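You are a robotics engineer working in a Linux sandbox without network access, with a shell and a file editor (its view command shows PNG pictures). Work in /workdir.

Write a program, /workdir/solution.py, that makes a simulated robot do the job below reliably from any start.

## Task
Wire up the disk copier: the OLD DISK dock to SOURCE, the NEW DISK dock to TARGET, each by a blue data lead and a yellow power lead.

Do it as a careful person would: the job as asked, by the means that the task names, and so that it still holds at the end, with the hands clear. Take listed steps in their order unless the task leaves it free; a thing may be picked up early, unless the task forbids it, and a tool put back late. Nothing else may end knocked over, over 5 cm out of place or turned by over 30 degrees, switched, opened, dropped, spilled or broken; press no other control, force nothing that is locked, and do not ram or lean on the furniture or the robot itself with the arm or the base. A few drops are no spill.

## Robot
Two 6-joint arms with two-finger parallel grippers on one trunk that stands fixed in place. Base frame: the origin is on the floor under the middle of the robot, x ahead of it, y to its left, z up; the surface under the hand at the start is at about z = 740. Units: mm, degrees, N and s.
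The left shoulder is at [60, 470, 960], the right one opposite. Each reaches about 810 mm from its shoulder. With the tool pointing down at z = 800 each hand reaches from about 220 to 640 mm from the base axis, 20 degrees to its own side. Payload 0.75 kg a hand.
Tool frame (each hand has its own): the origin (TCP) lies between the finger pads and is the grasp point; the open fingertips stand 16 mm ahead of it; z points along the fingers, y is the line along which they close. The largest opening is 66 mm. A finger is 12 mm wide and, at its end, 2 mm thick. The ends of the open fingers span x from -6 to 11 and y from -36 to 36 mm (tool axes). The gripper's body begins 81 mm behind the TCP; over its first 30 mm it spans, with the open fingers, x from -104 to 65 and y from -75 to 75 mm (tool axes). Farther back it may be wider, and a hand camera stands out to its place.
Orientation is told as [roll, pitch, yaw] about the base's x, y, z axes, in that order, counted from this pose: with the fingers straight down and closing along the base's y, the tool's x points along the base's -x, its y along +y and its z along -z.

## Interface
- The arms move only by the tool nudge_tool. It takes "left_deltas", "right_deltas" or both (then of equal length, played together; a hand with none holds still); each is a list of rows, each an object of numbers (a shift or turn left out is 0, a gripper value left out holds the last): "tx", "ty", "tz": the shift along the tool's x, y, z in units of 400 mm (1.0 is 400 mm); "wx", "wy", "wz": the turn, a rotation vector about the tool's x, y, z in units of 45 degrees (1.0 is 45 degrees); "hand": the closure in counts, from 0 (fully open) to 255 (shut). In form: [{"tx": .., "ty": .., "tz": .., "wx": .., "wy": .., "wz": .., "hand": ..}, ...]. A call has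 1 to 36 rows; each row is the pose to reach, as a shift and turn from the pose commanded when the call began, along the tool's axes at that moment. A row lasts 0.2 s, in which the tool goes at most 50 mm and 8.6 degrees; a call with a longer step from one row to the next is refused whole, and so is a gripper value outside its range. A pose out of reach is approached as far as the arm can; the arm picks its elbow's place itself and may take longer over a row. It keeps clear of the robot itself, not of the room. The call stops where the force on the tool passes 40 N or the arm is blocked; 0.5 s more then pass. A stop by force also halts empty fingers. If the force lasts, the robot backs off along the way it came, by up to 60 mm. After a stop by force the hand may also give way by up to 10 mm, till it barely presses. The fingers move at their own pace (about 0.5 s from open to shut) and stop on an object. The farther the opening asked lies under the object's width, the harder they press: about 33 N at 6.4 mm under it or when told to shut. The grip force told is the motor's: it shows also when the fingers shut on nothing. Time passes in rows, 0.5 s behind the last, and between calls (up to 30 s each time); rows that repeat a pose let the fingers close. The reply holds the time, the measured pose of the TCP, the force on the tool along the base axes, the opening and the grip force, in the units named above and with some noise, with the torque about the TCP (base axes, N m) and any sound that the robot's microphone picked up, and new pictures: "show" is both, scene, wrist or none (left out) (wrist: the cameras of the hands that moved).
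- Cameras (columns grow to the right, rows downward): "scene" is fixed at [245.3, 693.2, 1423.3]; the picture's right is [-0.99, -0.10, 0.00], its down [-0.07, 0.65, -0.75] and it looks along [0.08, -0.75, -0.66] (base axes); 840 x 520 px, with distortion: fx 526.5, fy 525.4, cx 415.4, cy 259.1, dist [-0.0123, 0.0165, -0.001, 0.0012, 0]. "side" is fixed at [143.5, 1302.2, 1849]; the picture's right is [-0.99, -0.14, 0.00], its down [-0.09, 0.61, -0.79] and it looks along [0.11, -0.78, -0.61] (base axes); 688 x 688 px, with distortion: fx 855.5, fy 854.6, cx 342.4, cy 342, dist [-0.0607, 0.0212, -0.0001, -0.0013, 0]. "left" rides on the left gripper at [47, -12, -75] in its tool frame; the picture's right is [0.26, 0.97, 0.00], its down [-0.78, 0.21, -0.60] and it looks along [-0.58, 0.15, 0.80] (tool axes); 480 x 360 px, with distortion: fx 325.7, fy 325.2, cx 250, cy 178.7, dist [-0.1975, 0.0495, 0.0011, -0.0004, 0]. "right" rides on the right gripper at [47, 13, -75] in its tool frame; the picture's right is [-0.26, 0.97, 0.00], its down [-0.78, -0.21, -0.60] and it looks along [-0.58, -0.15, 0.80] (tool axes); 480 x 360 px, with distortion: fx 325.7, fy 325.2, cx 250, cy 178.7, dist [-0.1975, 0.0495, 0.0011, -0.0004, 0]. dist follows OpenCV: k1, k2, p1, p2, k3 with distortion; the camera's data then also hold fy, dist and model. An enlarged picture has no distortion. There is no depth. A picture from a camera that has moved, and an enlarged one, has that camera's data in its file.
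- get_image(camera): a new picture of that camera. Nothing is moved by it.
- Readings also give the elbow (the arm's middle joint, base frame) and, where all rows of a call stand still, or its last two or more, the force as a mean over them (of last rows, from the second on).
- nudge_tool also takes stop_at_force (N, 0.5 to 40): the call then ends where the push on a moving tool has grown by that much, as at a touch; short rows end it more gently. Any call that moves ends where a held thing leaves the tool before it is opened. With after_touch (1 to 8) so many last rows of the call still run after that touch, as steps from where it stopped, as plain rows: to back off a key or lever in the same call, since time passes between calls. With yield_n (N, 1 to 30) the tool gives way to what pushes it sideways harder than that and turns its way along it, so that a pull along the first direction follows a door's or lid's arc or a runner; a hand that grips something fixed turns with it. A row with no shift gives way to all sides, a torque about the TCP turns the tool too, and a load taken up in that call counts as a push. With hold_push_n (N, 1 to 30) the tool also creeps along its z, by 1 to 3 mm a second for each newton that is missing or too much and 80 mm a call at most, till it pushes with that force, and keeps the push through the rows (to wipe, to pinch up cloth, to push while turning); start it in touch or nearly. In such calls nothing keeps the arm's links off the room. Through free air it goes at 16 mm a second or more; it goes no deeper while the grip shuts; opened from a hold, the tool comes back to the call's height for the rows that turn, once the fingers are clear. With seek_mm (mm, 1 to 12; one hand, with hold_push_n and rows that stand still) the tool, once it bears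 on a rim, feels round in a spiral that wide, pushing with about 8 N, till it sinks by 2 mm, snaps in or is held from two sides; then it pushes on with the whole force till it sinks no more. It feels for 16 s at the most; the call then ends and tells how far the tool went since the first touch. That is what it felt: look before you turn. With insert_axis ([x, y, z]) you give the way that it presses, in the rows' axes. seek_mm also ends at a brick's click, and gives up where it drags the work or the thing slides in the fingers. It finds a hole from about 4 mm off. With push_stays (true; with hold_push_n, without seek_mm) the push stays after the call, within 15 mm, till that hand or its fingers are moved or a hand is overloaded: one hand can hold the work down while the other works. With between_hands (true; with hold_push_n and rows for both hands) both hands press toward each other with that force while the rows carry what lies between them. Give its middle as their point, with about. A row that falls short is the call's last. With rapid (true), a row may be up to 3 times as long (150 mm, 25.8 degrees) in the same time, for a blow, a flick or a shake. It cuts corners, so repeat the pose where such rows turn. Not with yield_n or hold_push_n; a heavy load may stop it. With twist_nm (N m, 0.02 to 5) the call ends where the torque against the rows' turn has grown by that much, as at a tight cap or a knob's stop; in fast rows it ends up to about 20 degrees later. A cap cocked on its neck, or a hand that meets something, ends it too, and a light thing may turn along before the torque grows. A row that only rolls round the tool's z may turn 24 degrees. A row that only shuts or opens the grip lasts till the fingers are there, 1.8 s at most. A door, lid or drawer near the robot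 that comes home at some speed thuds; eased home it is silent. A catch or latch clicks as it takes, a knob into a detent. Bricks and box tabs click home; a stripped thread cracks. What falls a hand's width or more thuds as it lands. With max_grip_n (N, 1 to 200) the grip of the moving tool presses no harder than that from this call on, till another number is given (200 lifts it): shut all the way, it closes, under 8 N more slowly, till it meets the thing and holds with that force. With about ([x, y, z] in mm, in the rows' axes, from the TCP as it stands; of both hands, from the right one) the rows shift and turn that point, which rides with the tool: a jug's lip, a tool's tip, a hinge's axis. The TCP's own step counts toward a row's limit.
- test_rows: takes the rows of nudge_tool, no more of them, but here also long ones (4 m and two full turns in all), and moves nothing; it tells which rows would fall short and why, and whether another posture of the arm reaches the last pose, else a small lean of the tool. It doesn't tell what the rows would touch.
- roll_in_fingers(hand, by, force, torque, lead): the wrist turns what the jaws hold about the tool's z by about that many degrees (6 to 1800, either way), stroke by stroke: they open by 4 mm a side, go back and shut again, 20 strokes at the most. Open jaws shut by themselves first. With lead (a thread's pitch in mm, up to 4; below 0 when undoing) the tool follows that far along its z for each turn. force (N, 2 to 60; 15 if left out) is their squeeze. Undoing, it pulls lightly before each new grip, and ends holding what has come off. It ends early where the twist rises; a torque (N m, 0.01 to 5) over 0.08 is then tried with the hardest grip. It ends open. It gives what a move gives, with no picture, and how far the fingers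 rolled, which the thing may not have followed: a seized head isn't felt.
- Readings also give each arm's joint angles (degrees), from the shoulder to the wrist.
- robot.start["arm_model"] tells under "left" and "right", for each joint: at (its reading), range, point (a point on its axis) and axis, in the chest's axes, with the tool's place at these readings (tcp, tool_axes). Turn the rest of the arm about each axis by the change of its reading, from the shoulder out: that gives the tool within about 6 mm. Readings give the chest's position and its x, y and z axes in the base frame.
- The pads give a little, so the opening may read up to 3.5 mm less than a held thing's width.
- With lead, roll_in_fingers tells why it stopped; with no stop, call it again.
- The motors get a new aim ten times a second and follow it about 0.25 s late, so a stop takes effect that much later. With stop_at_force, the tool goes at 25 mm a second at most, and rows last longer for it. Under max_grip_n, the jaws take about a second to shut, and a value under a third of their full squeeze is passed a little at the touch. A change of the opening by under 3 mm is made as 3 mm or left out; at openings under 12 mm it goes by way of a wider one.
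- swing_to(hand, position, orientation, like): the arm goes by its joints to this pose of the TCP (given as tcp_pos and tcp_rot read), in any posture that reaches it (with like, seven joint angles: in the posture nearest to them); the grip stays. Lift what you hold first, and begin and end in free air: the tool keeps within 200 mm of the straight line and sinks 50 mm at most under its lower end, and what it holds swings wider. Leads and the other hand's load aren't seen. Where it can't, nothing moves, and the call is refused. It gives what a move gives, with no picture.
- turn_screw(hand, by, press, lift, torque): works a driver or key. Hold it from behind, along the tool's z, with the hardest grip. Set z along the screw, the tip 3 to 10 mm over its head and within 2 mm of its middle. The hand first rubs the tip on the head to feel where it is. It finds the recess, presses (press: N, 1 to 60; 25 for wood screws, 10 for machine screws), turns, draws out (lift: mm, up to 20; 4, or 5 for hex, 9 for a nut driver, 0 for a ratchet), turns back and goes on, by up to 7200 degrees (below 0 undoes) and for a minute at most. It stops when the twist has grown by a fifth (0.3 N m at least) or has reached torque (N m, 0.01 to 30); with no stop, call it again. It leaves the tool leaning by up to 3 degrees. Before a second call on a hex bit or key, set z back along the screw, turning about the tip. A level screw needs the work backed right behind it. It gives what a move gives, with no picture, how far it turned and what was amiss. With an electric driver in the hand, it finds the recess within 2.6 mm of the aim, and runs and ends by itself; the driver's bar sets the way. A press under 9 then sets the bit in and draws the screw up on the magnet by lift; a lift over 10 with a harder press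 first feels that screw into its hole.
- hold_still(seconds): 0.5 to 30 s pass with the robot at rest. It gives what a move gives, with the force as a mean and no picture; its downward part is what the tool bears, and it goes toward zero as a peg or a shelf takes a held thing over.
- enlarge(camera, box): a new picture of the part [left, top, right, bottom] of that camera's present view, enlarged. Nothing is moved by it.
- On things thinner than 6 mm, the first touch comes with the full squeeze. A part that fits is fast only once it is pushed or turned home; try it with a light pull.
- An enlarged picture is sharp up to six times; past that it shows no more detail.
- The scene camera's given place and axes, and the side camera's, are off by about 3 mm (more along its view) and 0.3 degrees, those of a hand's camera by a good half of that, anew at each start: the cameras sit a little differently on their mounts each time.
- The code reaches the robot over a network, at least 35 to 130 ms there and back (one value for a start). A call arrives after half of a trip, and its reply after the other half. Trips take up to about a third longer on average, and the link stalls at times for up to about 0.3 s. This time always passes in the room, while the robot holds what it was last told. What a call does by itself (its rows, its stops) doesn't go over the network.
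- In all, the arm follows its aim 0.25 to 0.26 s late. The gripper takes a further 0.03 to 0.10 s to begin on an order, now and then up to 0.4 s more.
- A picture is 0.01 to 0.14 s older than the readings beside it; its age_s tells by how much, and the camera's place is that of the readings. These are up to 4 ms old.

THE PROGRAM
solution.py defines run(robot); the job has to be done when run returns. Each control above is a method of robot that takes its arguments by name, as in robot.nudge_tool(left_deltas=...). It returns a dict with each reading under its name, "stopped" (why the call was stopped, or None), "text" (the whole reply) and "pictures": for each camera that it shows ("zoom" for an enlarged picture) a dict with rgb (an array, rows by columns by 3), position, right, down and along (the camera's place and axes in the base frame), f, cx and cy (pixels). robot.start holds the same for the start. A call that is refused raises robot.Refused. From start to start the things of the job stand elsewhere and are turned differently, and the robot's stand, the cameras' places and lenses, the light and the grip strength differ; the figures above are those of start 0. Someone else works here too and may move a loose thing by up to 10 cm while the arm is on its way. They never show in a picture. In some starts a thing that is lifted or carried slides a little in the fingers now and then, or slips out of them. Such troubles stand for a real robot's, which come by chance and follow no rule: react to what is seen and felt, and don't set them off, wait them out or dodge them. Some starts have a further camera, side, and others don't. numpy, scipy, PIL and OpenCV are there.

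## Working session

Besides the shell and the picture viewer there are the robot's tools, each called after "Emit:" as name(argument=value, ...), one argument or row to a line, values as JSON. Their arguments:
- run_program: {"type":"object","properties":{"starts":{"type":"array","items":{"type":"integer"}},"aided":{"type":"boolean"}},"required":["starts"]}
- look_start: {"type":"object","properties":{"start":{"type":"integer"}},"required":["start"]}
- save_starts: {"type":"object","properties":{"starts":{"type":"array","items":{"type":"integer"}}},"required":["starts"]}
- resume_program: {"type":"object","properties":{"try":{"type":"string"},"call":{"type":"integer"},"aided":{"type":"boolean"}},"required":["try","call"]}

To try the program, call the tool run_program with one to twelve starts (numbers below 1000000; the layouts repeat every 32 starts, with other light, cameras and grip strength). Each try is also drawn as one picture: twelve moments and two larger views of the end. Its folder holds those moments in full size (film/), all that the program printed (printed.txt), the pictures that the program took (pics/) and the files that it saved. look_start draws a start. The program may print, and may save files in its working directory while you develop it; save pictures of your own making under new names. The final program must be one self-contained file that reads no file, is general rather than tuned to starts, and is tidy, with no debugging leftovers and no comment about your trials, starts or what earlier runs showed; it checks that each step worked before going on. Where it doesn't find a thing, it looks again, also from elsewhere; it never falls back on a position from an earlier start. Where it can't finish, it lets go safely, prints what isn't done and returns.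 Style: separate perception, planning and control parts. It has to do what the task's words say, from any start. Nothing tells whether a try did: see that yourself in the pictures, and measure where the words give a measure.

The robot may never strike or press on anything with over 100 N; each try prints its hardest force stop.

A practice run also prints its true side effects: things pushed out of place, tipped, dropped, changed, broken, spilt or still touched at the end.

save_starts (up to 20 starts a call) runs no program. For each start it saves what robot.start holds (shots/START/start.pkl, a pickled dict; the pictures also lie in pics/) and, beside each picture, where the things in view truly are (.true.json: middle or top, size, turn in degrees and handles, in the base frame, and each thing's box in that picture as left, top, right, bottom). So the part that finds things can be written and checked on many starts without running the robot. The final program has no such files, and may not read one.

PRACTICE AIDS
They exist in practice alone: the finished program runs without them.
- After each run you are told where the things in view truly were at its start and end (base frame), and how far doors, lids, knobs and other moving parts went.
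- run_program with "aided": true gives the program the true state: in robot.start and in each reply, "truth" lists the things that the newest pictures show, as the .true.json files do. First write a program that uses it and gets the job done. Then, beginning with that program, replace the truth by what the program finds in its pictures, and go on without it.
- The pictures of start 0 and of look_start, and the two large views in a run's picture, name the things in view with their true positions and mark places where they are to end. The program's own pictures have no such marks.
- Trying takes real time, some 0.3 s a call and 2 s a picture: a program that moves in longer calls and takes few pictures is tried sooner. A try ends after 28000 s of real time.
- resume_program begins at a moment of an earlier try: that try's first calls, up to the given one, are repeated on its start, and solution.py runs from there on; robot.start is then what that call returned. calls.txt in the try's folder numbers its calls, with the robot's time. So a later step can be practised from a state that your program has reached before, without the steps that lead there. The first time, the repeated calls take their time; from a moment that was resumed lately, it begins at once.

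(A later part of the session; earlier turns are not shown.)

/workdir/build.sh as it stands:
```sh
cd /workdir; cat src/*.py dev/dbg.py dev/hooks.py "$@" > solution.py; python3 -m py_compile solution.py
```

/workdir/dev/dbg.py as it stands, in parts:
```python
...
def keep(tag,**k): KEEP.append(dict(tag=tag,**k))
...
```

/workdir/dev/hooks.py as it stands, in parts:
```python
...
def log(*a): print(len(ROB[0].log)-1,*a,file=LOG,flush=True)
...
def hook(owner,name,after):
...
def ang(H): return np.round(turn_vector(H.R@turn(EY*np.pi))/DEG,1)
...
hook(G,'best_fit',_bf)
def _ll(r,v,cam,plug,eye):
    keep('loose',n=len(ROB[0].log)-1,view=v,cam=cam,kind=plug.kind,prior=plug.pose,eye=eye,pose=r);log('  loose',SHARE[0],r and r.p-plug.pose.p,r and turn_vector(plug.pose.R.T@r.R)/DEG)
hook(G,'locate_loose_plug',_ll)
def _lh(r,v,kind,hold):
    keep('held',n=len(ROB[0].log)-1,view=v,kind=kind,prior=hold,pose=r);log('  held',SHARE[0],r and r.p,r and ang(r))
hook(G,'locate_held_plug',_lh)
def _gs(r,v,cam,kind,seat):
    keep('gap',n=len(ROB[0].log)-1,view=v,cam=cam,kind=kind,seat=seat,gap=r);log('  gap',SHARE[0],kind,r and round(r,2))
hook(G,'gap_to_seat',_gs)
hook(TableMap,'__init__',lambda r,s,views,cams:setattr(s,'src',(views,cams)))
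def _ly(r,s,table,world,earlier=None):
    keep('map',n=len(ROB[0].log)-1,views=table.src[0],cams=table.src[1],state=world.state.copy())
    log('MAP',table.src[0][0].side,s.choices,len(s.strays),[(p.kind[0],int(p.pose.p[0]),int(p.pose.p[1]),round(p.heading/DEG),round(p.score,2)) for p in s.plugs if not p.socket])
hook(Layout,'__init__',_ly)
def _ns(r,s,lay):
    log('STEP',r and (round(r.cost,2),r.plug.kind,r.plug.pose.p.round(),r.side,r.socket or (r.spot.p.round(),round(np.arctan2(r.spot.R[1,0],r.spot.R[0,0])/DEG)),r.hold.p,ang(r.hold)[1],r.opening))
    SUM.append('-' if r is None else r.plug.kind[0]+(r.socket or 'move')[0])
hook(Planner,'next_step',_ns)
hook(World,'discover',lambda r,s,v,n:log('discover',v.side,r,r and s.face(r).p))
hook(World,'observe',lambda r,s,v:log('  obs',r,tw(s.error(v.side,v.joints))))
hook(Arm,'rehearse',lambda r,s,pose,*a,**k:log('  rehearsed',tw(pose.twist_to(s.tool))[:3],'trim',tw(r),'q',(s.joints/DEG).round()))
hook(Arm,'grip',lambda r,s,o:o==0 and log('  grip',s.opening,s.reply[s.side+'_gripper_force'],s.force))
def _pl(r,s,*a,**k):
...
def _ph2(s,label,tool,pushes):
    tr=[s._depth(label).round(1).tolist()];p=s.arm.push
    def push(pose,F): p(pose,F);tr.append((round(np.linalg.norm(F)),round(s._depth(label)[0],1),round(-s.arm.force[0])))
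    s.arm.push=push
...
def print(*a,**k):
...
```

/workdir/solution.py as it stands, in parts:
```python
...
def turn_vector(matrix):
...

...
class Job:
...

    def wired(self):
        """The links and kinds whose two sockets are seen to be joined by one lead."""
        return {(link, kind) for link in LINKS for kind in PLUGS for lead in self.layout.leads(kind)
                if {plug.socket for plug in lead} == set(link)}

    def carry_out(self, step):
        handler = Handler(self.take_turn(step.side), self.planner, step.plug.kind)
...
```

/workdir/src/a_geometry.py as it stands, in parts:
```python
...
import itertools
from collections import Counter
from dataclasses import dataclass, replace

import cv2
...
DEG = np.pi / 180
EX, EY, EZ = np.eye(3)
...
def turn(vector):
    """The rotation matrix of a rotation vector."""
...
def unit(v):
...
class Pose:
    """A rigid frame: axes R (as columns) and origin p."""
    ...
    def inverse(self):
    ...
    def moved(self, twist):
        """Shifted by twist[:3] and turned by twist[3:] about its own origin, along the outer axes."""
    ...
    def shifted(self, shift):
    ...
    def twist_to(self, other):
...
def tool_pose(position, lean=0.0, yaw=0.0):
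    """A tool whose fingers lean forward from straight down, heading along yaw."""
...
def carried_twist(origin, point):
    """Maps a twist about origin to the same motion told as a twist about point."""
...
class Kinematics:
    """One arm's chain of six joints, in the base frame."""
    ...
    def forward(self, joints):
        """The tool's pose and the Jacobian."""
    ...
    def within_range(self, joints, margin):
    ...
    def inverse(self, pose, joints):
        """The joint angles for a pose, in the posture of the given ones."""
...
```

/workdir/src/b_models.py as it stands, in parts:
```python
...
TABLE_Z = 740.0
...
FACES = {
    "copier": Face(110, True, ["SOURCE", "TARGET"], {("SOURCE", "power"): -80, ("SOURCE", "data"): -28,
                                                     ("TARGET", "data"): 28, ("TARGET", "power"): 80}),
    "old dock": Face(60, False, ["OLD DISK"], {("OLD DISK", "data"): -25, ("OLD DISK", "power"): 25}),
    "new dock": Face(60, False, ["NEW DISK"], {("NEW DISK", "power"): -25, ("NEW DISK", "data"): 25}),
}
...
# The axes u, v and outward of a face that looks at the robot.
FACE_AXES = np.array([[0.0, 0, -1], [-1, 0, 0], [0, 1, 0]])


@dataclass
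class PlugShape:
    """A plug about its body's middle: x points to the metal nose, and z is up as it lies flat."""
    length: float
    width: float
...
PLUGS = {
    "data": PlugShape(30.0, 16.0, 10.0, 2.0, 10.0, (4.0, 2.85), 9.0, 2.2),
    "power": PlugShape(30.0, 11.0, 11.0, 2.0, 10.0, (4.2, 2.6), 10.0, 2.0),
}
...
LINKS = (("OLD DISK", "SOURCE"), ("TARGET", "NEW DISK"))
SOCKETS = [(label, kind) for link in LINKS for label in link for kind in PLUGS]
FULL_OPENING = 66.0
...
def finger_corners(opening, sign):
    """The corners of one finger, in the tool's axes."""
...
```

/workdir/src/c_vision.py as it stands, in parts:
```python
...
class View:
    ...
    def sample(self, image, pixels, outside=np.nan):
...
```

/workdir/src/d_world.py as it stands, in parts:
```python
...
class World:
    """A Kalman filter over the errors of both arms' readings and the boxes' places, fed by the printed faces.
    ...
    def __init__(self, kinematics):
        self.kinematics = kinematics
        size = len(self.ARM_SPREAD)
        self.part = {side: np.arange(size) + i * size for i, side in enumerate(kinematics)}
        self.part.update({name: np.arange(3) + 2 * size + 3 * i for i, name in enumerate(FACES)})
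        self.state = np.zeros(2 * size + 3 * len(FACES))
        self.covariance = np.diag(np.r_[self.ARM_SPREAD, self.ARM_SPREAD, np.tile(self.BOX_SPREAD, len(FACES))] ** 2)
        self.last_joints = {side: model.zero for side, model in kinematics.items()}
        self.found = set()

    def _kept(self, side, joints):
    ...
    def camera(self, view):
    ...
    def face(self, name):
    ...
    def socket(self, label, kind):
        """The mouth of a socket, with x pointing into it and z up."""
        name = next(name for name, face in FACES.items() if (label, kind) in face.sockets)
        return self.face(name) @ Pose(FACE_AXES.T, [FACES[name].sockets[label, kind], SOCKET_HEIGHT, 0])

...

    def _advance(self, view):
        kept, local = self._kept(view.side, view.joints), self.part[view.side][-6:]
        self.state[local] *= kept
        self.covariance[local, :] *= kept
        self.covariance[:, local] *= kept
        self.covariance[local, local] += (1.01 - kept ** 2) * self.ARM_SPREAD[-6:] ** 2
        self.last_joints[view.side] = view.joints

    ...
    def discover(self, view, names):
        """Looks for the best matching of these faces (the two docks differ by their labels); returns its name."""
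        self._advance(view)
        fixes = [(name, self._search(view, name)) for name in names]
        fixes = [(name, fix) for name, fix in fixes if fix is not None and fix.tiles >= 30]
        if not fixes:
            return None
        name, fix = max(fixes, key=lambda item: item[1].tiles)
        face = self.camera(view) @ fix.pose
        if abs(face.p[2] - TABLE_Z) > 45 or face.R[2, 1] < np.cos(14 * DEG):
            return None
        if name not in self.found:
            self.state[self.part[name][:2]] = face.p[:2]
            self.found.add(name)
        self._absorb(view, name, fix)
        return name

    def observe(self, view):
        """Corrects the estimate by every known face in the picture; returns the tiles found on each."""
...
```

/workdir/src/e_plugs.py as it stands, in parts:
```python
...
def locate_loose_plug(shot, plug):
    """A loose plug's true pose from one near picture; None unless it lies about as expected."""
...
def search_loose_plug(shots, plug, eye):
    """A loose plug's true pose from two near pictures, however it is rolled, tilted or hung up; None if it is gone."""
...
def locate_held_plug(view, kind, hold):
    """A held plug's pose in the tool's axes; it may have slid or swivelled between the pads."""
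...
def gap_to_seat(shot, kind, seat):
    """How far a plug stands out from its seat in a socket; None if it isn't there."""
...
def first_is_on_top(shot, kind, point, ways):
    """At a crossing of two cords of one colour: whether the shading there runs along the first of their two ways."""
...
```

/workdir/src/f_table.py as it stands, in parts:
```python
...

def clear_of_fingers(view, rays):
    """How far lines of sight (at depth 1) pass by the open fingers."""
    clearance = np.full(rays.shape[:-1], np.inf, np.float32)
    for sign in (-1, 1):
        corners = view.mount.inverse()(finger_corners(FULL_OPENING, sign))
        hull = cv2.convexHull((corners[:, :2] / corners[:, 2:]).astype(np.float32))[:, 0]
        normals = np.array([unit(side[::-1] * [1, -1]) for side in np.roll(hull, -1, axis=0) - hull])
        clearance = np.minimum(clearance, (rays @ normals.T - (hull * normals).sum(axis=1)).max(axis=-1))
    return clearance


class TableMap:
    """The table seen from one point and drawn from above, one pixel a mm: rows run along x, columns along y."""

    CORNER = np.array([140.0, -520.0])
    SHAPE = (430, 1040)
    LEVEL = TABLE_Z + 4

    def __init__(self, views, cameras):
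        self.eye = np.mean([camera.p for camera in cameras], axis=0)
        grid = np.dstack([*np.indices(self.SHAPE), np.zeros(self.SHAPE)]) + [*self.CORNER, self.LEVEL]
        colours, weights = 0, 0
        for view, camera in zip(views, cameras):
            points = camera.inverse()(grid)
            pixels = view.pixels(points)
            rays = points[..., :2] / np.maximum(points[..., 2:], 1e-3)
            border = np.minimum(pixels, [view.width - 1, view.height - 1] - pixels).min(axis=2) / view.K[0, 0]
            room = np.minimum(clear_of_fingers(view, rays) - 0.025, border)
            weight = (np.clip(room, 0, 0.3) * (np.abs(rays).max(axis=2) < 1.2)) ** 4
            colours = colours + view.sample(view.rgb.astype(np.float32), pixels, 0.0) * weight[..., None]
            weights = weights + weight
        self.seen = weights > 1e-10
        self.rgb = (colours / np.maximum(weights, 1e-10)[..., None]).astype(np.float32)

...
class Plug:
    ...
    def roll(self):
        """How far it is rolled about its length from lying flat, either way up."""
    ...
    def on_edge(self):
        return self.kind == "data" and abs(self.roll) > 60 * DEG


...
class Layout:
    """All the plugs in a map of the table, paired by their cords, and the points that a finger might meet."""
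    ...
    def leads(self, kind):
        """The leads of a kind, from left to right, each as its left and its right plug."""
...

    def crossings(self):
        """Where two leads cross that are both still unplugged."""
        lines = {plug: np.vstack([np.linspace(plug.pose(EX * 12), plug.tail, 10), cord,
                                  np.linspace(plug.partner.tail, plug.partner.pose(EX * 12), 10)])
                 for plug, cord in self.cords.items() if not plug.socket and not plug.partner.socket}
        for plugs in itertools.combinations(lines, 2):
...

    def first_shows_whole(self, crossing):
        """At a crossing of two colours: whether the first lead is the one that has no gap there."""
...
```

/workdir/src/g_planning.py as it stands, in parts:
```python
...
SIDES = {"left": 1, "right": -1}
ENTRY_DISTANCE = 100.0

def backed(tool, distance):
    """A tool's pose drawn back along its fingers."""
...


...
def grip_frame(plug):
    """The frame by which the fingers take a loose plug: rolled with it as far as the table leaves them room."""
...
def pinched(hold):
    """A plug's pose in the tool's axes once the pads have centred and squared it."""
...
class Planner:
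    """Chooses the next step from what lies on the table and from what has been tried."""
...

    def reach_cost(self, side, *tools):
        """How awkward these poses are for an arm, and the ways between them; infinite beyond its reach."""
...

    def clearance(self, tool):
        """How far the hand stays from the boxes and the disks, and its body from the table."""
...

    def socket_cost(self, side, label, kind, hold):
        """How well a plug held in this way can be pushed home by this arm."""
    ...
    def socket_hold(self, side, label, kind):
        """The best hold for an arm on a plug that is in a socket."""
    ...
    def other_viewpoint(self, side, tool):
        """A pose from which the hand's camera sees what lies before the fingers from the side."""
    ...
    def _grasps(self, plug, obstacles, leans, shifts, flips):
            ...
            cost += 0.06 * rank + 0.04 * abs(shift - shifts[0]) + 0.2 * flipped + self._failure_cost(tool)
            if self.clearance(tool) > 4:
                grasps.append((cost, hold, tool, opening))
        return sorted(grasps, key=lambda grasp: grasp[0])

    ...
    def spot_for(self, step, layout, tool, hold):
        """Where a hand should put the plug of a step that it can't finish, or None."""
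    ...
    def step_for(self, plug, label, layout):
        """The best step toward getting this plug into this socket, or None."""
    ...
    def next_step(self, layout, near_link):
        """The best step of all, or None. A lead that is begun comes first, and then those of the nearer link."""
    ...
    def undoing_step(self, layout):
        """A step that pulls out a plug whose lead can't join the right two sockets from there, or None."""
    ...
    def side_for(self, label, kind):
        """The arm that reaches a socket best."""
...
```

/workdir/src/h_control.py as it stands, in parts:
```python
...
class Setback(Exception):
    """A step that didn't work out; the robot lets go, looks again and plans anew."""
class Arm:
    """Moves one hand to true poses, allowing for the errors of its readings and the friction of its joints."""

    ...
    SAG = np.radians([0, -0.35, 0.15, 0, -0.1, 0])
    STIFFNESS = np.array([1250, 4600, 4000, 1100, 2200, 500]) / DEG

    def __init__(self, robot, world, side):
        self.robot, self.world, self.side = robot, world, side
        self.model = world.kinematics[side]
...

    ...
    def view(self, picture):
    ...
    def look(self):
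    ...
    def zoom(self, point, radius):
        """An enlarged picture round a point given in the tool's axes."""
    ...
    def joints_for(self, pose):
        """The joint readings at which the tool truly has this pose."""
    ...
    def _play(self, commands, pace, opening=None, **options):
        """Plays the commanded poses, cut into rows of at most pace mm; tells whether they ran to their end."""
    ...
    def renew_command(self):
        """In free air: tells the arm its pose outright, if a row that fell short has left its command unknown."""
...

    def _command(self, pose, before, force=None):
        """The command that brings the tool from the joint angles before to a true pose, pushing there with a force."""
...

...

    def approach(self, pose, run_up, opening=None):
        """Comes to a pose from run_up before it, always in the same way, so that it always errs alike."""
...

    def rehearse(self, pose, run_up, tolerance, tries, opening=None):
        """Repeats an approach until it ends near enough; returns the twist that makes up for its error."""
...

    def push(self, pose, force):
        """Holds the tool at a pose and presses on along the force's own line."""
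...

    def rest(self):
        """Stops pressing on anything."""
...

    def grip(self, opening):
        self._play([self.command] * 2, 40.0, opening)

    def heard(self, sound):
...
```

```bash
cd /workdir; python3 - <<'E'
import re
p='src/h_control.py';s=open(p).read()
s=s.replace('''    STIFFNESS = np.array([1250, 4600, 4000, 1100, 2200, 500]) / DEG
''','''    STIFFNESS = np.array([1250, 4600, 4000, 1100, 2200, 500]) / DEG
    # The first joint gives no more torque once it trails by about this much.
    MOST_LEAD = 6.8 * DEG
''')
old=s[s.index("    def _command(self, pose, before, force=None):"):s.index("    def approach(self")]
new='''    def _lead(self, joints, before):
        """By how much the command has to lead joints that come from the angles before."""
        return self.SAG + self.FRICTION * np.tanh((joints - before) / (0.1 * DEG))

    def _command(self, pose, before):
        """The command that brings the tool from the joint angles before to a true pose."""
        joints = self.joints_for(pose)
        return self.model.forward(self.model.within_range(joints + self._lead(joints, before), 1.5 * DEG))[0]

    def move(self, *poses, pace=40.0, opening=None):
        """Goes through true poses along straight lines."""
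        befores = [self.joints] + [self.joints_for(pose) for pose in poses]
        if not self._play([self._command(pose, before) for pose, before in zip(poses, befores)], pace, opening):
            raise Setback(self.reply["stopped"])

    def travel(self, pose, pace=40.0, opening=None):
        """Goes along a straight line through free air, turning the hand the way round that its joints allow."""
        start, change = self.tool.p, self.model.inverse(pose, self.model.zero) - self.joints
        between = [Pose(self.model.forward(self.joints + change * share)[0].R, start + (pose.p - start) * share)
                   for share in (1 / 3, 2 / 3) if np.linalg.norm(self.tool.twist_to(pose)[3:]) > 60 * DEG
                   or np.abs(change).max() > np.pi]
        self.move(*between, pose, pace=pace, opening=opening)

'''
s=s.replace(old,new)
old=s[s.index("    def push(self, pose, force):"):s.index("    def rest(self):")]
new='''    def push(self, pose, force, point):
        """Holds the tool at a pose and presses at a point of it, with as much sideways as the first joint needs."""
        joints = self.joints_for(pose)
        lead = self._lead(joints, self.joints_for(pose.shifted(-10 * unit(force))))
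        jacobian = carried_twist(pose.p, pose(point))[:3] @ self.model.forward(joints)[1]
        give = jacobian.T / self.STIFFNESS[:, None]
        lead = lead + give @ force
        sideways = (np.clip(lead[0], -self.MOST_LEAD, self.MOST_LEAD) - lead[0]) / give[0, 1]
        self._play([self.model.forward(joints + lead + give[:, 1] * sideways)[0]] * 2, 15.0)

'''
s=s.replace(old,new)
s=s.replace('''    def grip(self, opening):
        self._play([self.command] * 2, 40.0, opening)
''','''    def grip(self, opening, **options):
        self._play([self.command] * 2, 40.0, opening, **options)
''')
open(p,'w').write(s)

p='src/f_table.py';s=open(p).read()
old=s[s.index("def clear_of_fingers"):s.index("class TableMap:")]
new='''def room_in_view(view, points):
    """How far points (in the camera's axes) show from the picture's edge and from the open fingers, in radians."""
    pixels, rays = view.pixels(points), points[..., :2] / np.maximum(points[..., 2:], 1e-3)
    room = np.minimum(pixels, [view.width - 1, view.height - 1] - pixels).min(axis=-1) / view.K[0, 0]
    for sign in (-1, 1):
        corners = view.mount.inverse()(finger_corners(FULL_OPENING, sign))
        hull = cv2.convexHull((corners[:, :2] / corners[:, 2:]).astype(np.float32))[:, 0]
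        normals = np.array([unit(side[::-1] * [1, -1]) for side in np.roll(hull, -1, axis=0) - hull])
        room = np.minimum(room, (rays @ normals.T - (hull * normals).sum(axis=1)).max(axis=-1) - 0.025)
    return room * (np.abs(rays).max(axis=-1) < 1.2)


'''
s=s.replace(old,new)
old=s[s.index("            pixels = view.pixels(points)\n"):s.index("            weights = weights + weight")]
new='''            weight = np.clip(room_in_view(view, points), 0, 0.3) ** 4
            colours = colours + view.sample(view.rgb.astype(np.float32), view.pixels(points), 0.0) * weight[..., None]
'''
s=s.replace(old,new)
open(p,'w').write(s)

p='src/g_planning.py';s=open(p).read()
s=s.replace('''            if self.clearance(tool) > 4:
                grasps''','''            if all(self.clearance(backed(tool, distance)) > 4 for distance in (0, 50, ENTRY_DISTANCE)):
                grasps''')
open(p,'w').write(s)
E
cat > src/i_skills.py <<'E'
# ======================================================================================
# Control: handling one plug
# ======================================================================================

class Handler:
    """Takes one plug with one hand and plugs it in or lays it down, checking each stage."""

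    RUN_UP = 16.0
    # Where to aim, across and up from the socket's middle, at each new touch.
    AIMS = [(0, 0), (0, 0), (0, 1.1), (0, -1.1), (1.1, 0), (-1.1, 0), (1.3, 1.6), (-1.3, 1.6), (1.3, -1.6), (-1.3, -1.6)]
    # The rising push (N), and how deep the nose has to be after each (mm) if it has found the hole.
    PUSHES = [(4, 1.3), (9, 2.0), (14, 2.8), (18, 3.2), (22, 3.5), (26, 3.5), (30, 3.5), (33, 3.5)]
    ENTERED_DEPTH = 4.5
    HOME_GAP = 1.3

    def __init__(self, arm, planner, kind):
        self.arm, self.world, self.planner = arm, arm.world, planner
        self.kind, self.shape = kind, PLUGS[kind]
        self.hold = None
        self.carrying = False

    @property
    def holding(self):
        diagonal = np.hypot(self.shape.width, self.shape.height)
        return self.hold is not None and self.shape.height - 3.5 < self.arm.opening < diagonal

    @property
    def tip(self):
        """The held plug's tip in the tool's axes."""
        return self.hold @ Pose(p=self.shape.tip)

    def _shot_of(self, pose, radius):
        """An enlarged shot of a plug."""
        return self.world.shot(self.arm.zoom(self.arm.tool.inverse()(pose(-4 * EX)), radius))

    def examine(self, step, eye):
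        """Measures a loose plug's pose from near by; tells whether it lies as the step supposes."""
        plug, tool = step.plug, grip_frame(step.plug) @ step.hold.inverse()
        self.arm.travel(backed(tool, ENTRY_DISTANCE), opening=36)
        self.arm.move(backed(tool, 45), pace=25)
        shot = self._shot_of(plug.pose, 30)
        pose = locate_loose_plug(shot, plug)
        if pose is None:
            shots = [self._shot_of(plug.pose, 42)]
            self.arm.move(self.planner.other_viewpoint(self.arm.side, backed(tool, 45)), opening=FULL_OPENING)
            pose = search_loose_plug(shots + [self._shot_of(plug.pose, 42)], plug, eye)
            self.arm.move(backed(tool, ENTRY_DISTANCE), opening=36)
        if pose is None:
            raise Setback("the plug isn't where it was")
        was_on_edge, plug.pose = plug.on_edge, pose
        change = tool.twist_to(grip_frame(plug) @ step.hold.inverse())
        return np.linalg.norm(change[:3]) < 10 and np.linalg.norm(change[3:]) < 14 * DEG and plug.on_edge == was_on_edge

    def _close_on(self, frame, middle, hold, opening):
        """Shuts the fingers on a plug that has its middle here, coming to it as to one with this frame."""
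        tool = frame @ hold.inverse()
        run_up = -tool.R[:, 2] * self.RUN_UP
        trim = self.arm.rehearse(backed(tool, self.RUN_UP), run_up, 1.0 + (opening - self.shape.width) / 15, 4, opening)
        self.arm.approach(tool.moved(trim), run_up)
        if np.linalg.norm(self.arm.tool.p - tool.p) > 5.5:
            raise Setback("something is in the fingers' way")
        self.arm.grip(0)
        self.hold = pinched(self.arm.tool.inverse() @ Pose(frame.R, middle))
        if not self.holding:
            raise Setback("the fingers didn't shut on the plug")

    def _sits_square(self):
        return -3.5 < self.arm.opening - self.shape.width < -0.4

    def _square_up(self):
        """Rocks a plug that is caught by its corners, under a light grip, so that it settles between the pads."""
        plug = self.arm.tool @ self.hold
        self.arm.grip(0, max_grip_n=3)
        try:
            self.arm.move(*(plug @ Pose(turn(EX * angle * DEG)) @ self.hold.inverse() for angle in (9, -9, 6, -6, 0)))
        finally:
            self.arm.grip(0, max_grip_n=200)

    def pick_up(self, step):
        plug = step.plug
        self._close_on(grip_frame(plug), plug.pose.p, step.hold, step.opening)
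        if step.spot is None and not self._sits_square():
            self._square_up()
        self.carrying = True
        self.arm.move(backed(self.arm.tool, ENTRY_DISTANCE), pace=20)
        if not self.holding:
            raise Setback("the plug has slipped out")

    def pull_out(self, step):
        """Draws a plug out of the socket that it is in."""
        label = step.plug.socket
        gap = self.gap(label)
        if gap is None:
            raise Setback("the plug isn't in its socket")
        pose = self.world.seat(label, self.kind) @ Pose(p=-gap * EX)
        self._close_on(pose, pose.p, step.hold, step.opening)
        self._withdraw(label)
        self.carrying = True

    def _release(self):
        self.hold, self.carrying = None, False
        self.arm.grip(min(max(self.arm.opening, self.shape.width) + 12, FULL_OPENING))

    def lay_down(self, spot):
        tool = spot.shifted(EZ) @ self.hold.inverse()
        if self.arm.tool.p[2] < TABLE_Z + 75 and self.arm.tool.p[0] > self.world.front - 50:
            self.arm.move(self.arm.tool.shifted(-20 * EX), pace=15)
        self.arm.travel(backed(tool, ENTRY_DISTANCE), pace=25)
        self.arm.move(backed(tool, 20), pace=20)
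        self.arm.move(tool.moved(-backed(tool, 20).twist_to(self.arm.tool)), pace=8)
        self._release()
        self.arm.move(backed(self.arm.tool, ENTRY_DISTANCE), pace=25)

    def _measure_hold(self):
        if not self.holding:
            raise Setback("the plug has slipped out")
        hold = locate_held_plug(self.arm.zoom(self.hold(-3 * EX), 20), self.kind, self.hold)
        if hold is None or not self._sits_square():
            raise Setback("the plug sits askew in the fingers")
        self.hold = hold

    def _find_socket(self, label):
        """Corrects a socket's place by a new picture of the face that it is in."""
        name = face_with(label)
        if name not in self.world.observe(self.arm.look()):
            self.world.doubted.add(name)
            raise Setback(f"the {name} isn't where it was")

    def _sight(self, label):
        """Finds the socket and the held plug anew; returns the tool's pose with the plug's tip at the mouth."""
        self._find_socket(label)
        self._measure_hold()
        if self.planner.socket_cost(self.arm.side, label, self.kind, self.hold) == np.inf:
            raise Setback("held like this, the plug can't go in")
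        return self.world.socket(label, self.kind) @ self.tip.inverse()

    def _depth(self, label):
        """Where the held plug's tip is, in the axes of a socket's mouth."""
        return (self.world.socket(label, self.kind).inverse() @ self.arm.tool)(self.tip.p)

    def _push_home(self, label, tool, pushes):
        """Pushes ever harder along the socket till the plug snaps in or bottoms out; false if it hasn't entered."""
        inward = self.world.socket(label, self.kind).R[:, 0]
        for force, least_depth in pushes:
            self.arm.push(tool.shifted(inward * max(self._depth(label)[0], 3)), inward * force, self.tip.p)
            depth = self._depth(label)[0]
            if self.arm.heard("snap") or depth > self.shape.nose_length + 1.5:
                return True
            if depth < least_depth or not self.holding:
                return False
        return depth > self.ENTERED_DEPTH

    def _withdraw(self, label):
        """Draws the held plug straight out of a socket."""
        outward = -self.world.socket(label, self.kind).R[:, 0]
        self.arm.rest()
        for force in (6, 12, 17, 21, 25, 28, 31):
            if self._depth(label)[0] > 2.5 and self.holding:
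                self.arm.push(self.arm.tool, outward * force, self.tip.p)
        self.arm.rest()
        if self._depth(label)[0] > 2.5:
            self.carrying = False
            raise Setback("the plug is stuck in the socket")

    def plug_in(self, label):
        socket = self.world.socket(label, self.kind)
        inward, run_up = socket.R[:, 0], -socket.R[:, 0] * self.RUN_UP
        self._measure_hold()
        self.arm.travel((socket @ self.tip.inverse()).shifted(38 * EZ - 50 * inward), pace=25)
        self._measure_hold()
        self.arm.move((socket @ self.tip.inverse()).shifted(-26 * inward), pace=15)
        trim = self.arm.rehearse(self._sight(label).shifted(-7 * inward), run_up, 0.8, 5)
        for aim in self.AIMS:
            tool = self._sight(label).shifted(socket.R[:, 1:] @ aim)
            self.arm.approach(tool.shifted(3 * inward).moved(trim), run_up)
            miss = socket.R[:, 1:] @ (self._depth(label)[1:] - aim)
            if self._push_home(label, tool.moved(trim), self.PUSHES):
                return self._leave_in_socket()
            self._withdraw(label)
            trim[:3] -= 0.7 * miss
            self.arm.approach(tool.shifted(-7 * inward).moved(trim), run_up)
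        raise Setback("the plug doesn't find the socket")

    def _leave_in_socket(self):
        self.arm.rest()
        self._release()
        self.arm.move(backed(self.arm.tool, 45), pace=15)

    def gap(self, label):
        """Looks from near by how far a plug stands out of its socket; None if it isn't in it."""
        hold = self.planner.socket_hold(self.arm.side, label, self.kind)
        self.arm.travel(backed(self.world.seat(label, self.kind) @ hold.inverse(), 45), opening=FULL_OPENING)
        self._find_socket(label)
        seat = self.world.seat(label, self.kind)
        return gap_to_seat(self._shot_of(seat, 24), self.kind, seat)

    def make_sure(self, label):
        """Pushes a plug home again if it stands out; tells whether it is home now."""
        for attempt in range(4):
            gap = self.gap(label)
            if gap is None or gap < self.HOME_GAP or attempt == 3:
                return gap is not None and gap < self.HOME_GAP
            pose = self.world.seat(label, self.kind) @ Pose(p=-gap * EX)
            self._close_on(pose, pose.p, self.planner.socket_hold(self.arm.side, label, self.kind), self.shape.width + 14)
            self._push_home(label, self.world.socket(label, self.kind) @ self.tip.inverse(),
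                            [(force, -5) for force, _ in self.PUSHES[2:]])
            self._leave_in_socket()

    def recover(self, step=None, layout=None):
        """After a setback: lays a plug that is carried on a clear spot, and draws the hand clear."""
        self.arm.rest()
        with suppress(Setback):
            if self.carrying and self.holding:
                spot = self.planner.spot_for(step, layout, self.arm.tool, self.hold)
                self.lay_down(spot or grip_frame(step.plug))
        self.arm.rest()
        self._release()
        with suppress(Setback):
            self.arm.move(backed(self.arm.tool, max(0.0, TABLE_Z + 110 - self.arm.tool.p[2])), pace=20)


E
cat > src/j_job.py <<'E'
# ======================================================================================
# The job
# ======================================================================================

class Job:
    """Finds the boxes, then looks, plans and moves one plug at a time until all four leads are home."""

    ROUNDS = 60
    # The places from which the left hand looks over the table (the right one opposite), and its swings there.
    EYES = [(280, 90, 1110), (330, 150, 1080), (240, 60, 1060)]
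    SWINGS = np.radians([22, 0, -26, -50])
    NEAR_LINKS = dict(zip(SIDES, LINKS))

    def __init__(self, robot):
        self.robot = robot
        self.world = World({side: Kinematics(robot.start, side) for side in SIDES})
        self.arms = {side: Arm(robot, self.world, side) for side in SIDES}
        self.planner = Planner(self.world)
        self.parked = set()
        self.layout = None
        # The links and kinds that are seen to be joined by one lead, and the sockets whose plugs are seen to be home.
        self.wired, self.home = set(), set()

    def lift(self, side):
        arm = self.arms[side]
        if arm.tool.p[2] < TABLE_Z + 140:
            arm.move(backed(arm.tool, 60))

    def park(self, side):
        if side not in self.parked:
            self.lift(side)
            self.arms[side].travel(tool_pose([300, 400 * SIDES[side], TABLE_Z + 280]), opening=FULL_OPENING)
            self.parked.add(side)

    def take_turn(self, side):
        """Gives one arm the table to itself."""
        self.park(other_side(side))
        self.parked.discard(side)
        return self.arms[side]

    def survey(self, side):
        """Finds the copier and the dock on this side by their print, and learns the arm's errors from them."""
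        arm, sign, world = self.take_turn(side), SIDES[side], self.world
        self.lift(side)
        names = []
        for faces, places in ((["old dock", "new dock"], (250, 340, 160)), (["copier"], (40, 130, -30))):
            for x, y in itertools.product((350, 300, 390), places):
                arm.travel(self.planner.reachable(side, tool_pose([x, sign * y, TABLE_Z + 150], 20 * DEG)), opening=FULL_OPENING)
                name = world.discover(arm.look(), faces)
                if name is not None:
                    names.append(name)
                    break
        for name in reversed(names):
            for offset, lean, yaw in (((-95, 45, 65), 25, -15), ((-110, 5, 105), 12, 20)):
                place = world.face(name).p + np.multiply(offset, [1, sign, 1])
                arm.move(self.planner.reachable(side, tool_pose(place, lean * DEG, sign * yaw * DEG)))
                world.observe(arm.look())

    def look_over_table(self, side, eye):
        """Maps the leads from one point, and notes which are in their sockets."""
        arm, sign, views = self.take_turn(side), SIDES[side], []
        turns = [turn(EX * sign * swing) @ tool_pose([0, 0, 0], -20 * DEG).R for swing in self.SWINGS]
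        poses = [Pose(axes, np.multiply(eye, [1, sign, 1]) - axes @ arm.mount.p) for axes in turns]
        self.lift(side)
        for pose in poses:
            arm.travel(pose, opening=FULL_OPENING)
            views.append(arm.look())
        self.layout = Layout(TableMap([self.world.shot(view) for view in views]), self.world, self.layout)
        for crossing in self.layout.crossings():
            self.layout.buried.append(self._lower_lead(arm, poses, crossing))
        arm.renew_command()
        near, filled = self.NEAR_LINKS[side], {(plug.socket, plug.kind) for plug in self.layout.plugs}
        self.home -= {(label, kind) for label in near for kind in PLUGS} - filled
        self.wired = {(link, kind) for link, kind in self.wired if link != near} | self.layout.wired()

    def _lower_lead(self, arm, poses, crossing):
        """A plug of the lead that lies below at a crossing."""
        first, second = crossing.plugs
        if first.kind != second.kind:
            return second if self.layout.first_shows_whole(crossing) else first
        arm.move(max(poses, key=lambda pose: room_in_view(arm.lens, (pose @ arm.mount).inverse()(crossing.point))))
        shot = self.world.shot(arm.zoom(arm.tool.inverse()(crossing.point), 14))
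        return second if first_is_on_top(shot, first.kind, crossing.point, crossing.ways) else first

    def _handler(self, side, kind):
        return Handler(self.take_turn(side), self.planner, kind)

    def carry_out(self, step):
        plug, handler = step.plug, self._handler(step.side, step.plug.kind)
        try:
            if plug.socket:
                handler.pull_out(step)
            else:
                for revisions in itertools.count():
                    if handler.examine(step, self.layout.table.eye):
                        break
                    revised = self.planner.step_for(plug, step.label, self.layout)
                    if revised is None or revisions == 2:
                        raise Setback("the plug lies out of the fingers' reach")
                    step, handler = revised, self._handler(revised.side, plug.kind)
                handler.pick_up(step)
            if step.spot is not None:
                self.planner.note_move(step)
                handler.lay_down(step.spot)
            else:
                handler.plug_in(step.label)
                if handler.make_sure(step.label):
                    self.home.add((step.label, plug.kind))
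        except Setback as setback:
            print(f"Trying again: {setback}")
            self.planner.note_failure(step)
            handler.recover(step, self.layout)

    def check_all(self):
        """Looks at each plug from near by, and pushes home any that stands out."""
        self.home = set()
        for label, kind in sorted(SOCKETS, key=lambda socket: self.world.socket(*socket).p[1]):
            handler = self._handler(self.planner.side_for(label, kind), kind)
            try:
                if handler.make_sure(label):
                    self.home.add((label, kind))
            except Setback:
                handler.recover()
        self.wired = {(link, kind) for link, kind in self.wired if all((label, kind) in self.home for label in link)}

    def work(self):
        side, came_for_step, fruitless = "left", False, 0
        for _ in range(self.ROUNDS):
            if self.world.doubted:
                self.world.forget_doubted()
                for each in reversed(SIDES):
                    self.survey(each)
            if self.world.doubted or fruitless > 8:
                return
            self.look_over_table(side, self.EYES[fruitless % len(self.EYES)])
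            if len(self.wired) == len(LINKS) * len(PLUGS):
                self.check_all()
                if not self.undone():
                    return
                continue
            step = self.planner.next_step(self.layout, self.NEAR_LINKS[side])
            if step is None and fruitless >= 3:
                step = self.planner.undoing_step(self.layout)
            if step is None or (self.layout.doubt[step.plug.kind] and step.plug.partner.socket and fruitless < 2):
                fruitless += 1
                if step is None and fruitless % 2:
                    side = other_side(side)
            elif step.label not in self.NEAR_LINKS[side] and not came_for_step:
                side, came_for_step = other_side(side), True
            else:
                self.carry_out(step)
                side = next(each for each, link in self.NEAR_LINKS.items() if step.label in link)
                came_for_step, fruitless = False, 0

    def undone(self):
        return [f"{kind} lead between {link[0]} and {link[1]}" for link in LINKS for kind in PLUGS
                if (link, kind) not in self.wired or any((label, kind) not in self.home for label in link)]


def run(robot):
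    job = Job(robot)
    try:
        job.work()
    except (Setback, robot.Refused) as trouble:
        print(f"Stopping: {trouble}")
    for side in SIDES:
        with suppress(Setback, robot.Refused):
            job.park(side)
    undone = job.undone()
    print("Not done: " + "; ".join(undone) if undone else "All four leads are plugged in.")
E
python3 - <<'E'
p='src/a_geometry.py';s=open(p).read()
s=s.replace("from collections import Counter\n","from collections import Counter\nfrom contextlib import suppress\n")
open(p,'w').write(s)

p='src/b_models.py';s=open(p).read()
s=s.replace('''FACE_AXES = np.array([[0.0, 0, -1], [-1, 0, 0], [0, 1, 0]])
''','''FACE_AXES = np.array([[0.0, 0, -1], [-1, 0, 0], [0, 1, 0]])


def face_with(label):
    """The name of the face on which the sockets with this label are."""
    return next(name for name, face in FACES.items() if (label, "data") in face.sockets)
''')
open(p,'w').write(s)

p='src/d_world.py';s=open(p).read()
s=s.replace("        self.found = set()\n","        self.found, self.doubted = set(), set(FACES)\n")
s=s.replace("        name = next(name for name, face in FACES.items() if (label, kind) in face.sockets)\n","        name = face_with(label)\n")
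s=s.replace("            self.found.add(name)\n","            self.found.add(name)\n            self.doubted.discard(name)\n")
s=s.replace('''    def _advance(self, view):''','''    def forget_doubted(self):
        """Drops what is known of the boxes that weren't seen where they should be, so that they are sought anew."""
        for name in self.doubted:
            part = self.part[name]
            self.covariance[part, :] = self.covariance[:, part] = 0
            self.covariance[part, part] = self.BOX_SPREAD ** 2
            self.found.discard(name)

    def _advance(self, view):''')
open(p,'w').write(s)

p='src/f_table.py';s=open(p).read()
s=s.replace('''    def __init__(self, views, cameras):
        self.eye = np.mean([camera.p for camera in cameras], axis=0)''','''    def __init__(self, shots):
        self.eye = np.mean([camera.p for _, camera in shots], axis=0)''')
s=s.replace("        for view, camera in zip(views, cameras):\n","        for view, camera in shots:\n")
s=s.replace('''    def crossings(self):''','''    def wired(self):
        """The links and kinds whose two sockets are joined by one lead."""
        return {(link, kind) for link in LINKS for kind in PLUGS for lead in self.leads(kind)
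                if {plug.socket for plug in lead} == set(link)}

    def crossings(self):''')
open(p,'w').write(s)

p='src/g_planning.py';s=open(p).read()
s=s.replace('''def backed(tool, distance):''','''def other_side(side):
    return next(other for other in SIDES if other != side)


def backed(tool, distance):''')
s=s.replace('''    def clearance(self, tool):''','''    def reachable(self, side, tool):
        """The pose, shifted toward the arm's own side as far as its reach needs."""
        poses = (tool.shifted(EY * SIDES[side] * shift) for shift in range(0, 200, 15))
        return next((pose for pose in poses if self.reach_cost(side, pose) < 0.3), tool)

    def clearance(self, tool):''')
s=s.replace('''    def reach_cost(self, side, *tools):''','''    def note_move(self, step):
        self.moves.update([(step.label, step.plug.kind)] + [step.plug.kind] * step.plug.on_edge)

    def note_failure(self, step):
        self.failed_grasps.append(grip_frame(step.plug) @ step.hold.inverse())

    def reach_cost(self, side, *tools):''')
s=s.replace('''        return self.kind == "data" and abs(self.roll) > 60 * DEG''','X')
open(p,'w').write(s)
p='src/f_table.py';s=open(p).read()
s=s.replace('return self.kind == "data" and abs(self.roll) > 60 * DEG','return self.kind == "data" and bool(abs(self.roll) > 60 * DEG)')
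open(p,'w').write(s)
E
grep -n "TableMap(" tools/*.py | cut -c1-160; cat tools/lay.py tools/maps.py
```

```text
tools/allmaps.py:6:        w=mkworld(m['state']);L=Layout(TableMap(m['views'],m['cams']),w,L)
tools/col.py:10:        seen.add(s);T=TableMap(m['views'],m['cams']);c=T.rgb[120:350,170:870]
tools/maps.py:7:    m=M[i];w=mkworld(m['state']);L=Layout(TableMap(m['views'],m['cams']),w)
tools/seq.py:8:        m=M[i];T=TableMap(m['views'],m['cams']);im=T.rgb.astype(np.uint8)[::-1,::-1][10:370,70:950]
import sys;sys.path[:0]=['/workdir/tools']
from kp import *
ST=pickle.load(open('/workdir/shots/0/start.pkl','rb'))
def mkworld(state):
    w=World({s:Kinematics(ST,s) for s in ('left','right')});w.state=state.copy()
    if w.state[-3]==0: w.state[-3:]=w.state[-9:-6]-[0,245,0]
    w.found=set(FACES);return w
def drawlay(L):
    T=L.table;im=T.rgb.astype(np.uint8).copy();px=lambda P:np.round(T.cell(P)[...,::-1]*8).astype(np.int32)
    for i,(p,c) in enumerate(L.cords.items()): cv2.polylines(im,[px(c)],False,((255,0,0),(0,255,0),(255,0,255),(0,0,0))[i%4],1,cv2.LINE_AA,3)
    for p in L.plugs:
        w=PLUGS[p.kind].width/2;cv2.polylines(im,[px(p.pose([(-15,-w,0),(15,-w,0),(24,0,0),(15,w,0),(-15,w,0)]))],True,(255,255,255) if p.socket else (255,0,0),1,cv2.LINE_AA,3)
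    return im[::-1,::-1].copy()
import sys;sys.path[:0]=['/workdir/tools']
from lay import *
from PIL import Image
run=sys.argv[1];idx=[int(a) for a in sys.argv[2:]]
M=[k for k in kload(run) if k['tag']=='map'];ims=[]
for i in idx:
    m=M[i];w=mkworld(m['state']);L=Layout(TableMap(m['views'],m['cams']),w)
    print(i,m['n'],L.choices);ims.append(drawlay(L))
Image.fromarray(np.vstack(ims)).save('/workdir/v.png')
```

```bash
cd /workdir; python3 - <<'E'
p='src/j_job.py';s=open(p).read()
s=s.replace('''                if not self.undone():
                    return
                continue
''','''                if not self.undone():
                    return
                fruitless += 1
                continue
''')
open(p,'w').write(s)
p='dev/hooks.py';s=open(p).read()
a=s.index("def _ll(");b=s.index("def _lh(")
s=s[:a]+'''def _ll(r,shot,plug):
    keep('loose',n=len(ROB[0].log)-1,view=shot[0],cam=shot[1],kind=plug.kind,prior=plug.pose,pose=r);log('  loose',SHARE[0],r and r.p-plug.pose.p,r and turn_vector(plug.pose.R.T@r.R)/DEG)
hook(G,'locate_loose_plug',_ll)
def _sl(r,shots,plug,eye):
    keep('search',n=len(ROB[0].log)-1,views=[s[0] for s in shots],cams=[s[1] for s in shots],kind=plug.kind,prior=plug.pose,eye=eye,pose=r);log('  SEARCH',SHARE[0],r and r.p-plug.pose.p,r and turn_vector(plug.pose.R.T@r.R)/DEG)
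hook(G,'search_loose_plug',_sl)
def _ft(r,shot,kind,point,ways):
    keep('cross',n=len(ROB[0].log)-1,view=shot[0],cam=shot[1],kind=kind,point=point,ways=ways,first=r)
hook(G,'first_is_on_top',_ft)
hook(Job,'_lower_lead',lambda r,s,arm,poses,c:log('  CROSS',c.point.round(),'lower',r.kind,r.pose.p.round()))
hook(Handler,'_square_up',lambda r,s:log('  SQUARED',s.arm.opening))
'''+s[b:]
s=s.replace('''def _gs(r,v,cam,kind,seat):
    keep('gap',n=len(ROB[0].log)-1,view=v,cam=cam,''','''def _gs(r,shot,kind,seat):
    keep('gap',n=len(ROB[0].log)-1,view=shot[0],cam=shot[1],''')
s=s.replace("lambda r,s,views,cams:setattr(s,'src',(views,cams))","lambda r,s,shots:setattr(s,'src',([x[0] for x in shots],[x[1] for x in shots]))")
a=s.index("def _ns(");b=s.index("hook(World,'discover'")
s=s[:a]+'''def st(r): return r and (round(float(r.cost),2),r.plug.kind,r.plug.pose.p.round(),round(r.plug.roll/DEG),r.side,r.label,r.spot and (r.spot.p.round(),round(np.arctan2(r.spot.R[1,0],r.spot.R[0,0])/DEG)),r.hold.p.round(1),ang(r.hold)[1],r.opening)
hook(Planner,'next_step',lambda r,s,lay,near:log('STEP',st(r)))
hook(Planner,'undoing_step',lambda r,s,lay:log('UNDO',st(r)))
def _pu(r,s,step): log('  PICKED',st(step));SUM.append(step.plug.kind[0]+('move' if step.spot else step.label)[0])
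hook(Handler,'pick_up',_pu)
'''+s[b:]
s=s.replace("hook(Arm,'grip',lambda r,s,o:o==0","hook(Arm,'grip',lambda r,s,o,**k:o==0 and not k")
s=s.replace("def push(pose,F): p(pose,F);","def push(pose,F,pt): p(pose,F,pt);")
s=s.replace("state=world.state.copy())","state=world.state.copy(),cov=world.covariance.copy(),lj=world.last_joints.copy())")
open(p,'w').write(s)
E
sed -i "s/TableMap(m\['views'\],m\['cams'\])/TableMap(list(zip(m['views'],m['cams'])))/" tools/*.py; sh build.sh; python3 -m pyflakes solution.py 2>&1 | head; python3 tools/maps.py 013_start1 0 1
```

```text
python3.13: No module named pyflakes
0 34 {'data': ([20, 55, 208], [(10, 356), (10, 356)]), 'power': ([22, 190, 205], [(11, 348), (11, 356)])}
1 72 {'data': ([18, 37, 184], [(8, 392), (10, 356)]), 'power': ([20, 151, 188], [(9, 356), (10, 348)])}
```

Emit:
run_program(
  starts=[1,3],
)

```text
start 1: the program ran to its end; ended at 565 s after 462 calls; force stops 0; side effects: none; picture: runs/019_start1/film.png
truly, at the start (base frame, mm): blue data lead middle [282.0, -85.0, 744.0]; blue data plug middle [353.0, 13.0, 745.0], turned -65.0 degrees; blue data plug middle [402.0, -97.0, 745.0], turned -66.0 degrees; blue data lead middle [335.0, -122.0, 743.0]; blue data plug middle [432.0, -50.0, 745.0], turned -83.0 degrees; blue data plug middle [446.0, -169.0, 745.0], turned -83.0 degrees; yellow power lead middle [343.0, 308.0, 743.0]; yellow power plug middle [464.0, 304.0, 745.0], turned -122.0 degrees; yellow power plug middle [400.0, 202.0, 745.0], turned -122.0 degrees; yellow power lead middle [317.0, -270.0, 743.0]; yellow power plug middle [433.0, -236.0, 745.0], turned -104.0 degrees; yellow power plug middle [404.0, -353.0, 745.0], turned -104.0 degrees
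truly, at the end (base frame, mm): blue data lead middle [407.0, 139.0, 776.0]; blue data plug middle [494.0, 260.0, 792.0], turned -90.0 degrees; blue data plug middle [494.0, 18.0, 792.0], turned -91.0 degrees; blue data lead middle [406.0, -160.0, 776.0]; blue data plug middle [494.0, -39.0, 792.0], turned -89.0 degrees; blue data plug middle [494.0, -279.0, 792.0], turned -94.0 degrees; yellow power lead middle [395.0, 140.0, 767.0]; yellow power plug middle [495.0, 210.0, 792.0], turned -90.0 degrees; yellow power plug middle [495.0, 70.0, 792.0], turned -90.0 degrees; yellow power lead middle [394.0, -160.0, 770.0]; yellow power plug middle [495.0, -90.0, 792.0], turned -90.0 degrees; yellow power plug middle [493.0, -230.0, 793.0], turned -90.0 degrees; electric cross screwdriver middle [429.0, 750.0, 899.0], turned -90.0 degrees; way bar (green end pushed in: it drives in; red: o middle [424.0, 750.0, 848.0], slid to 5.0 (shut -5.0, open 5.0); tool block middle [430.0, 750.0, 775.0], turned -90.0 degrees
truly, parts that move: way bar (green end pushed in: it drives in; red: o slides from -5 (shut) to 5 (open) mm: 5 at the start, 5 to 5 on the way, 5 at the end
All four leads are plugged in.
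pS pO dm dT dN pm dS dO pT pN real 607 s

start 3: the program ran to its end; ended at 532 s after 444 calls; force stops 0; side effects: none; picture: runs/019_start3/film.png
truly, at the start (base frame, mm): blue data lead middle [346.0, 67.0, 743.0]; blue data plug middle [441.0, 141.0, 745.0], turned -82.0 degrees; blue data plug middle [458.0, 22.0, 745.0], turned -82.0 degrees; blue data lead middle [308.0, -34.0, 744.0]; blue data plug middle [384.0, 62.0, 745.0], turned -67.0 degrees; blue data plug middle [426.0, -50.0, 745.0], turned -67.0 degrees; yellow power lead middle [317.0, 236.0, 743.0]; yellow power plug middle [391.0, 332.0, 745.0], turned -68.0 degrees; yellow power plug middle [437.0, 221.0, 745.0], turned -68.0 degrees; yellow power lead middle [353.0, -273.0, 743.0]; yellow power plug middle [460.0, -217.0, 745.0], turned -92.0 degrees; yellow power plug middle [456.0, -337.0, 745.0], turned -92.0 degrees
truly, at the end (base frame, mm): blue data lead middle [408.0, 139.0, 773.0]; blue data plug middle [494.0, 260.0, 792.0], turned -90.0 degrees; blue data plug middle [494.0, 18.0, 792.0], turned -91.0 degrees; blue data lead middle [407.0, -160.0, 777.0]; blue data plug middle [494.0, -39.0, 792.0], turned -89.0 degrees; blue data plug middle [494.0, -280.0, 793.0], turned -90.0 degrees; yellow power lead middle [396.0, 141.0, 766.0]; yellow power plug middle [495.0, 210.0, 792.0], turned -90.0 degrees; yellow power plug middle [495.0, 70.0, 792.0], turned -90.0 degrees; yellow power lead middle [395.0, -160.0, 767.0]; yellow power plug middle [495.0, -90.0, 792.0], turned -90.0 degrees; yellow power plug middle [495.0, -230.0, 792.0], turned -90.0 degrees; vented base cover middle [210.0, 525.0, 747.0], turned -90.0 degrees; blue screw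 stand middle [370.0, 560.0, 745.0], turned -90.0 degrees; electric cross screwdriver middle [429.0, 750.0, 899.0], turned -90.0 degrees; way bar (green end pushed in: it drives in; red: o middle [424.0, 750.0, 848.0], slid to 5.0 (shut -5.0, open 5.0)
truly, parts that move: way bar (green end pushed in: it drives in; red: o slides from -5 (shut) to 5 (open) mm: 5 at the start, 5 to 5 on the way, 5 at the end
All four leads are plugged in.
pS pO pT pN dm dT dN dS dO real 550 s
```

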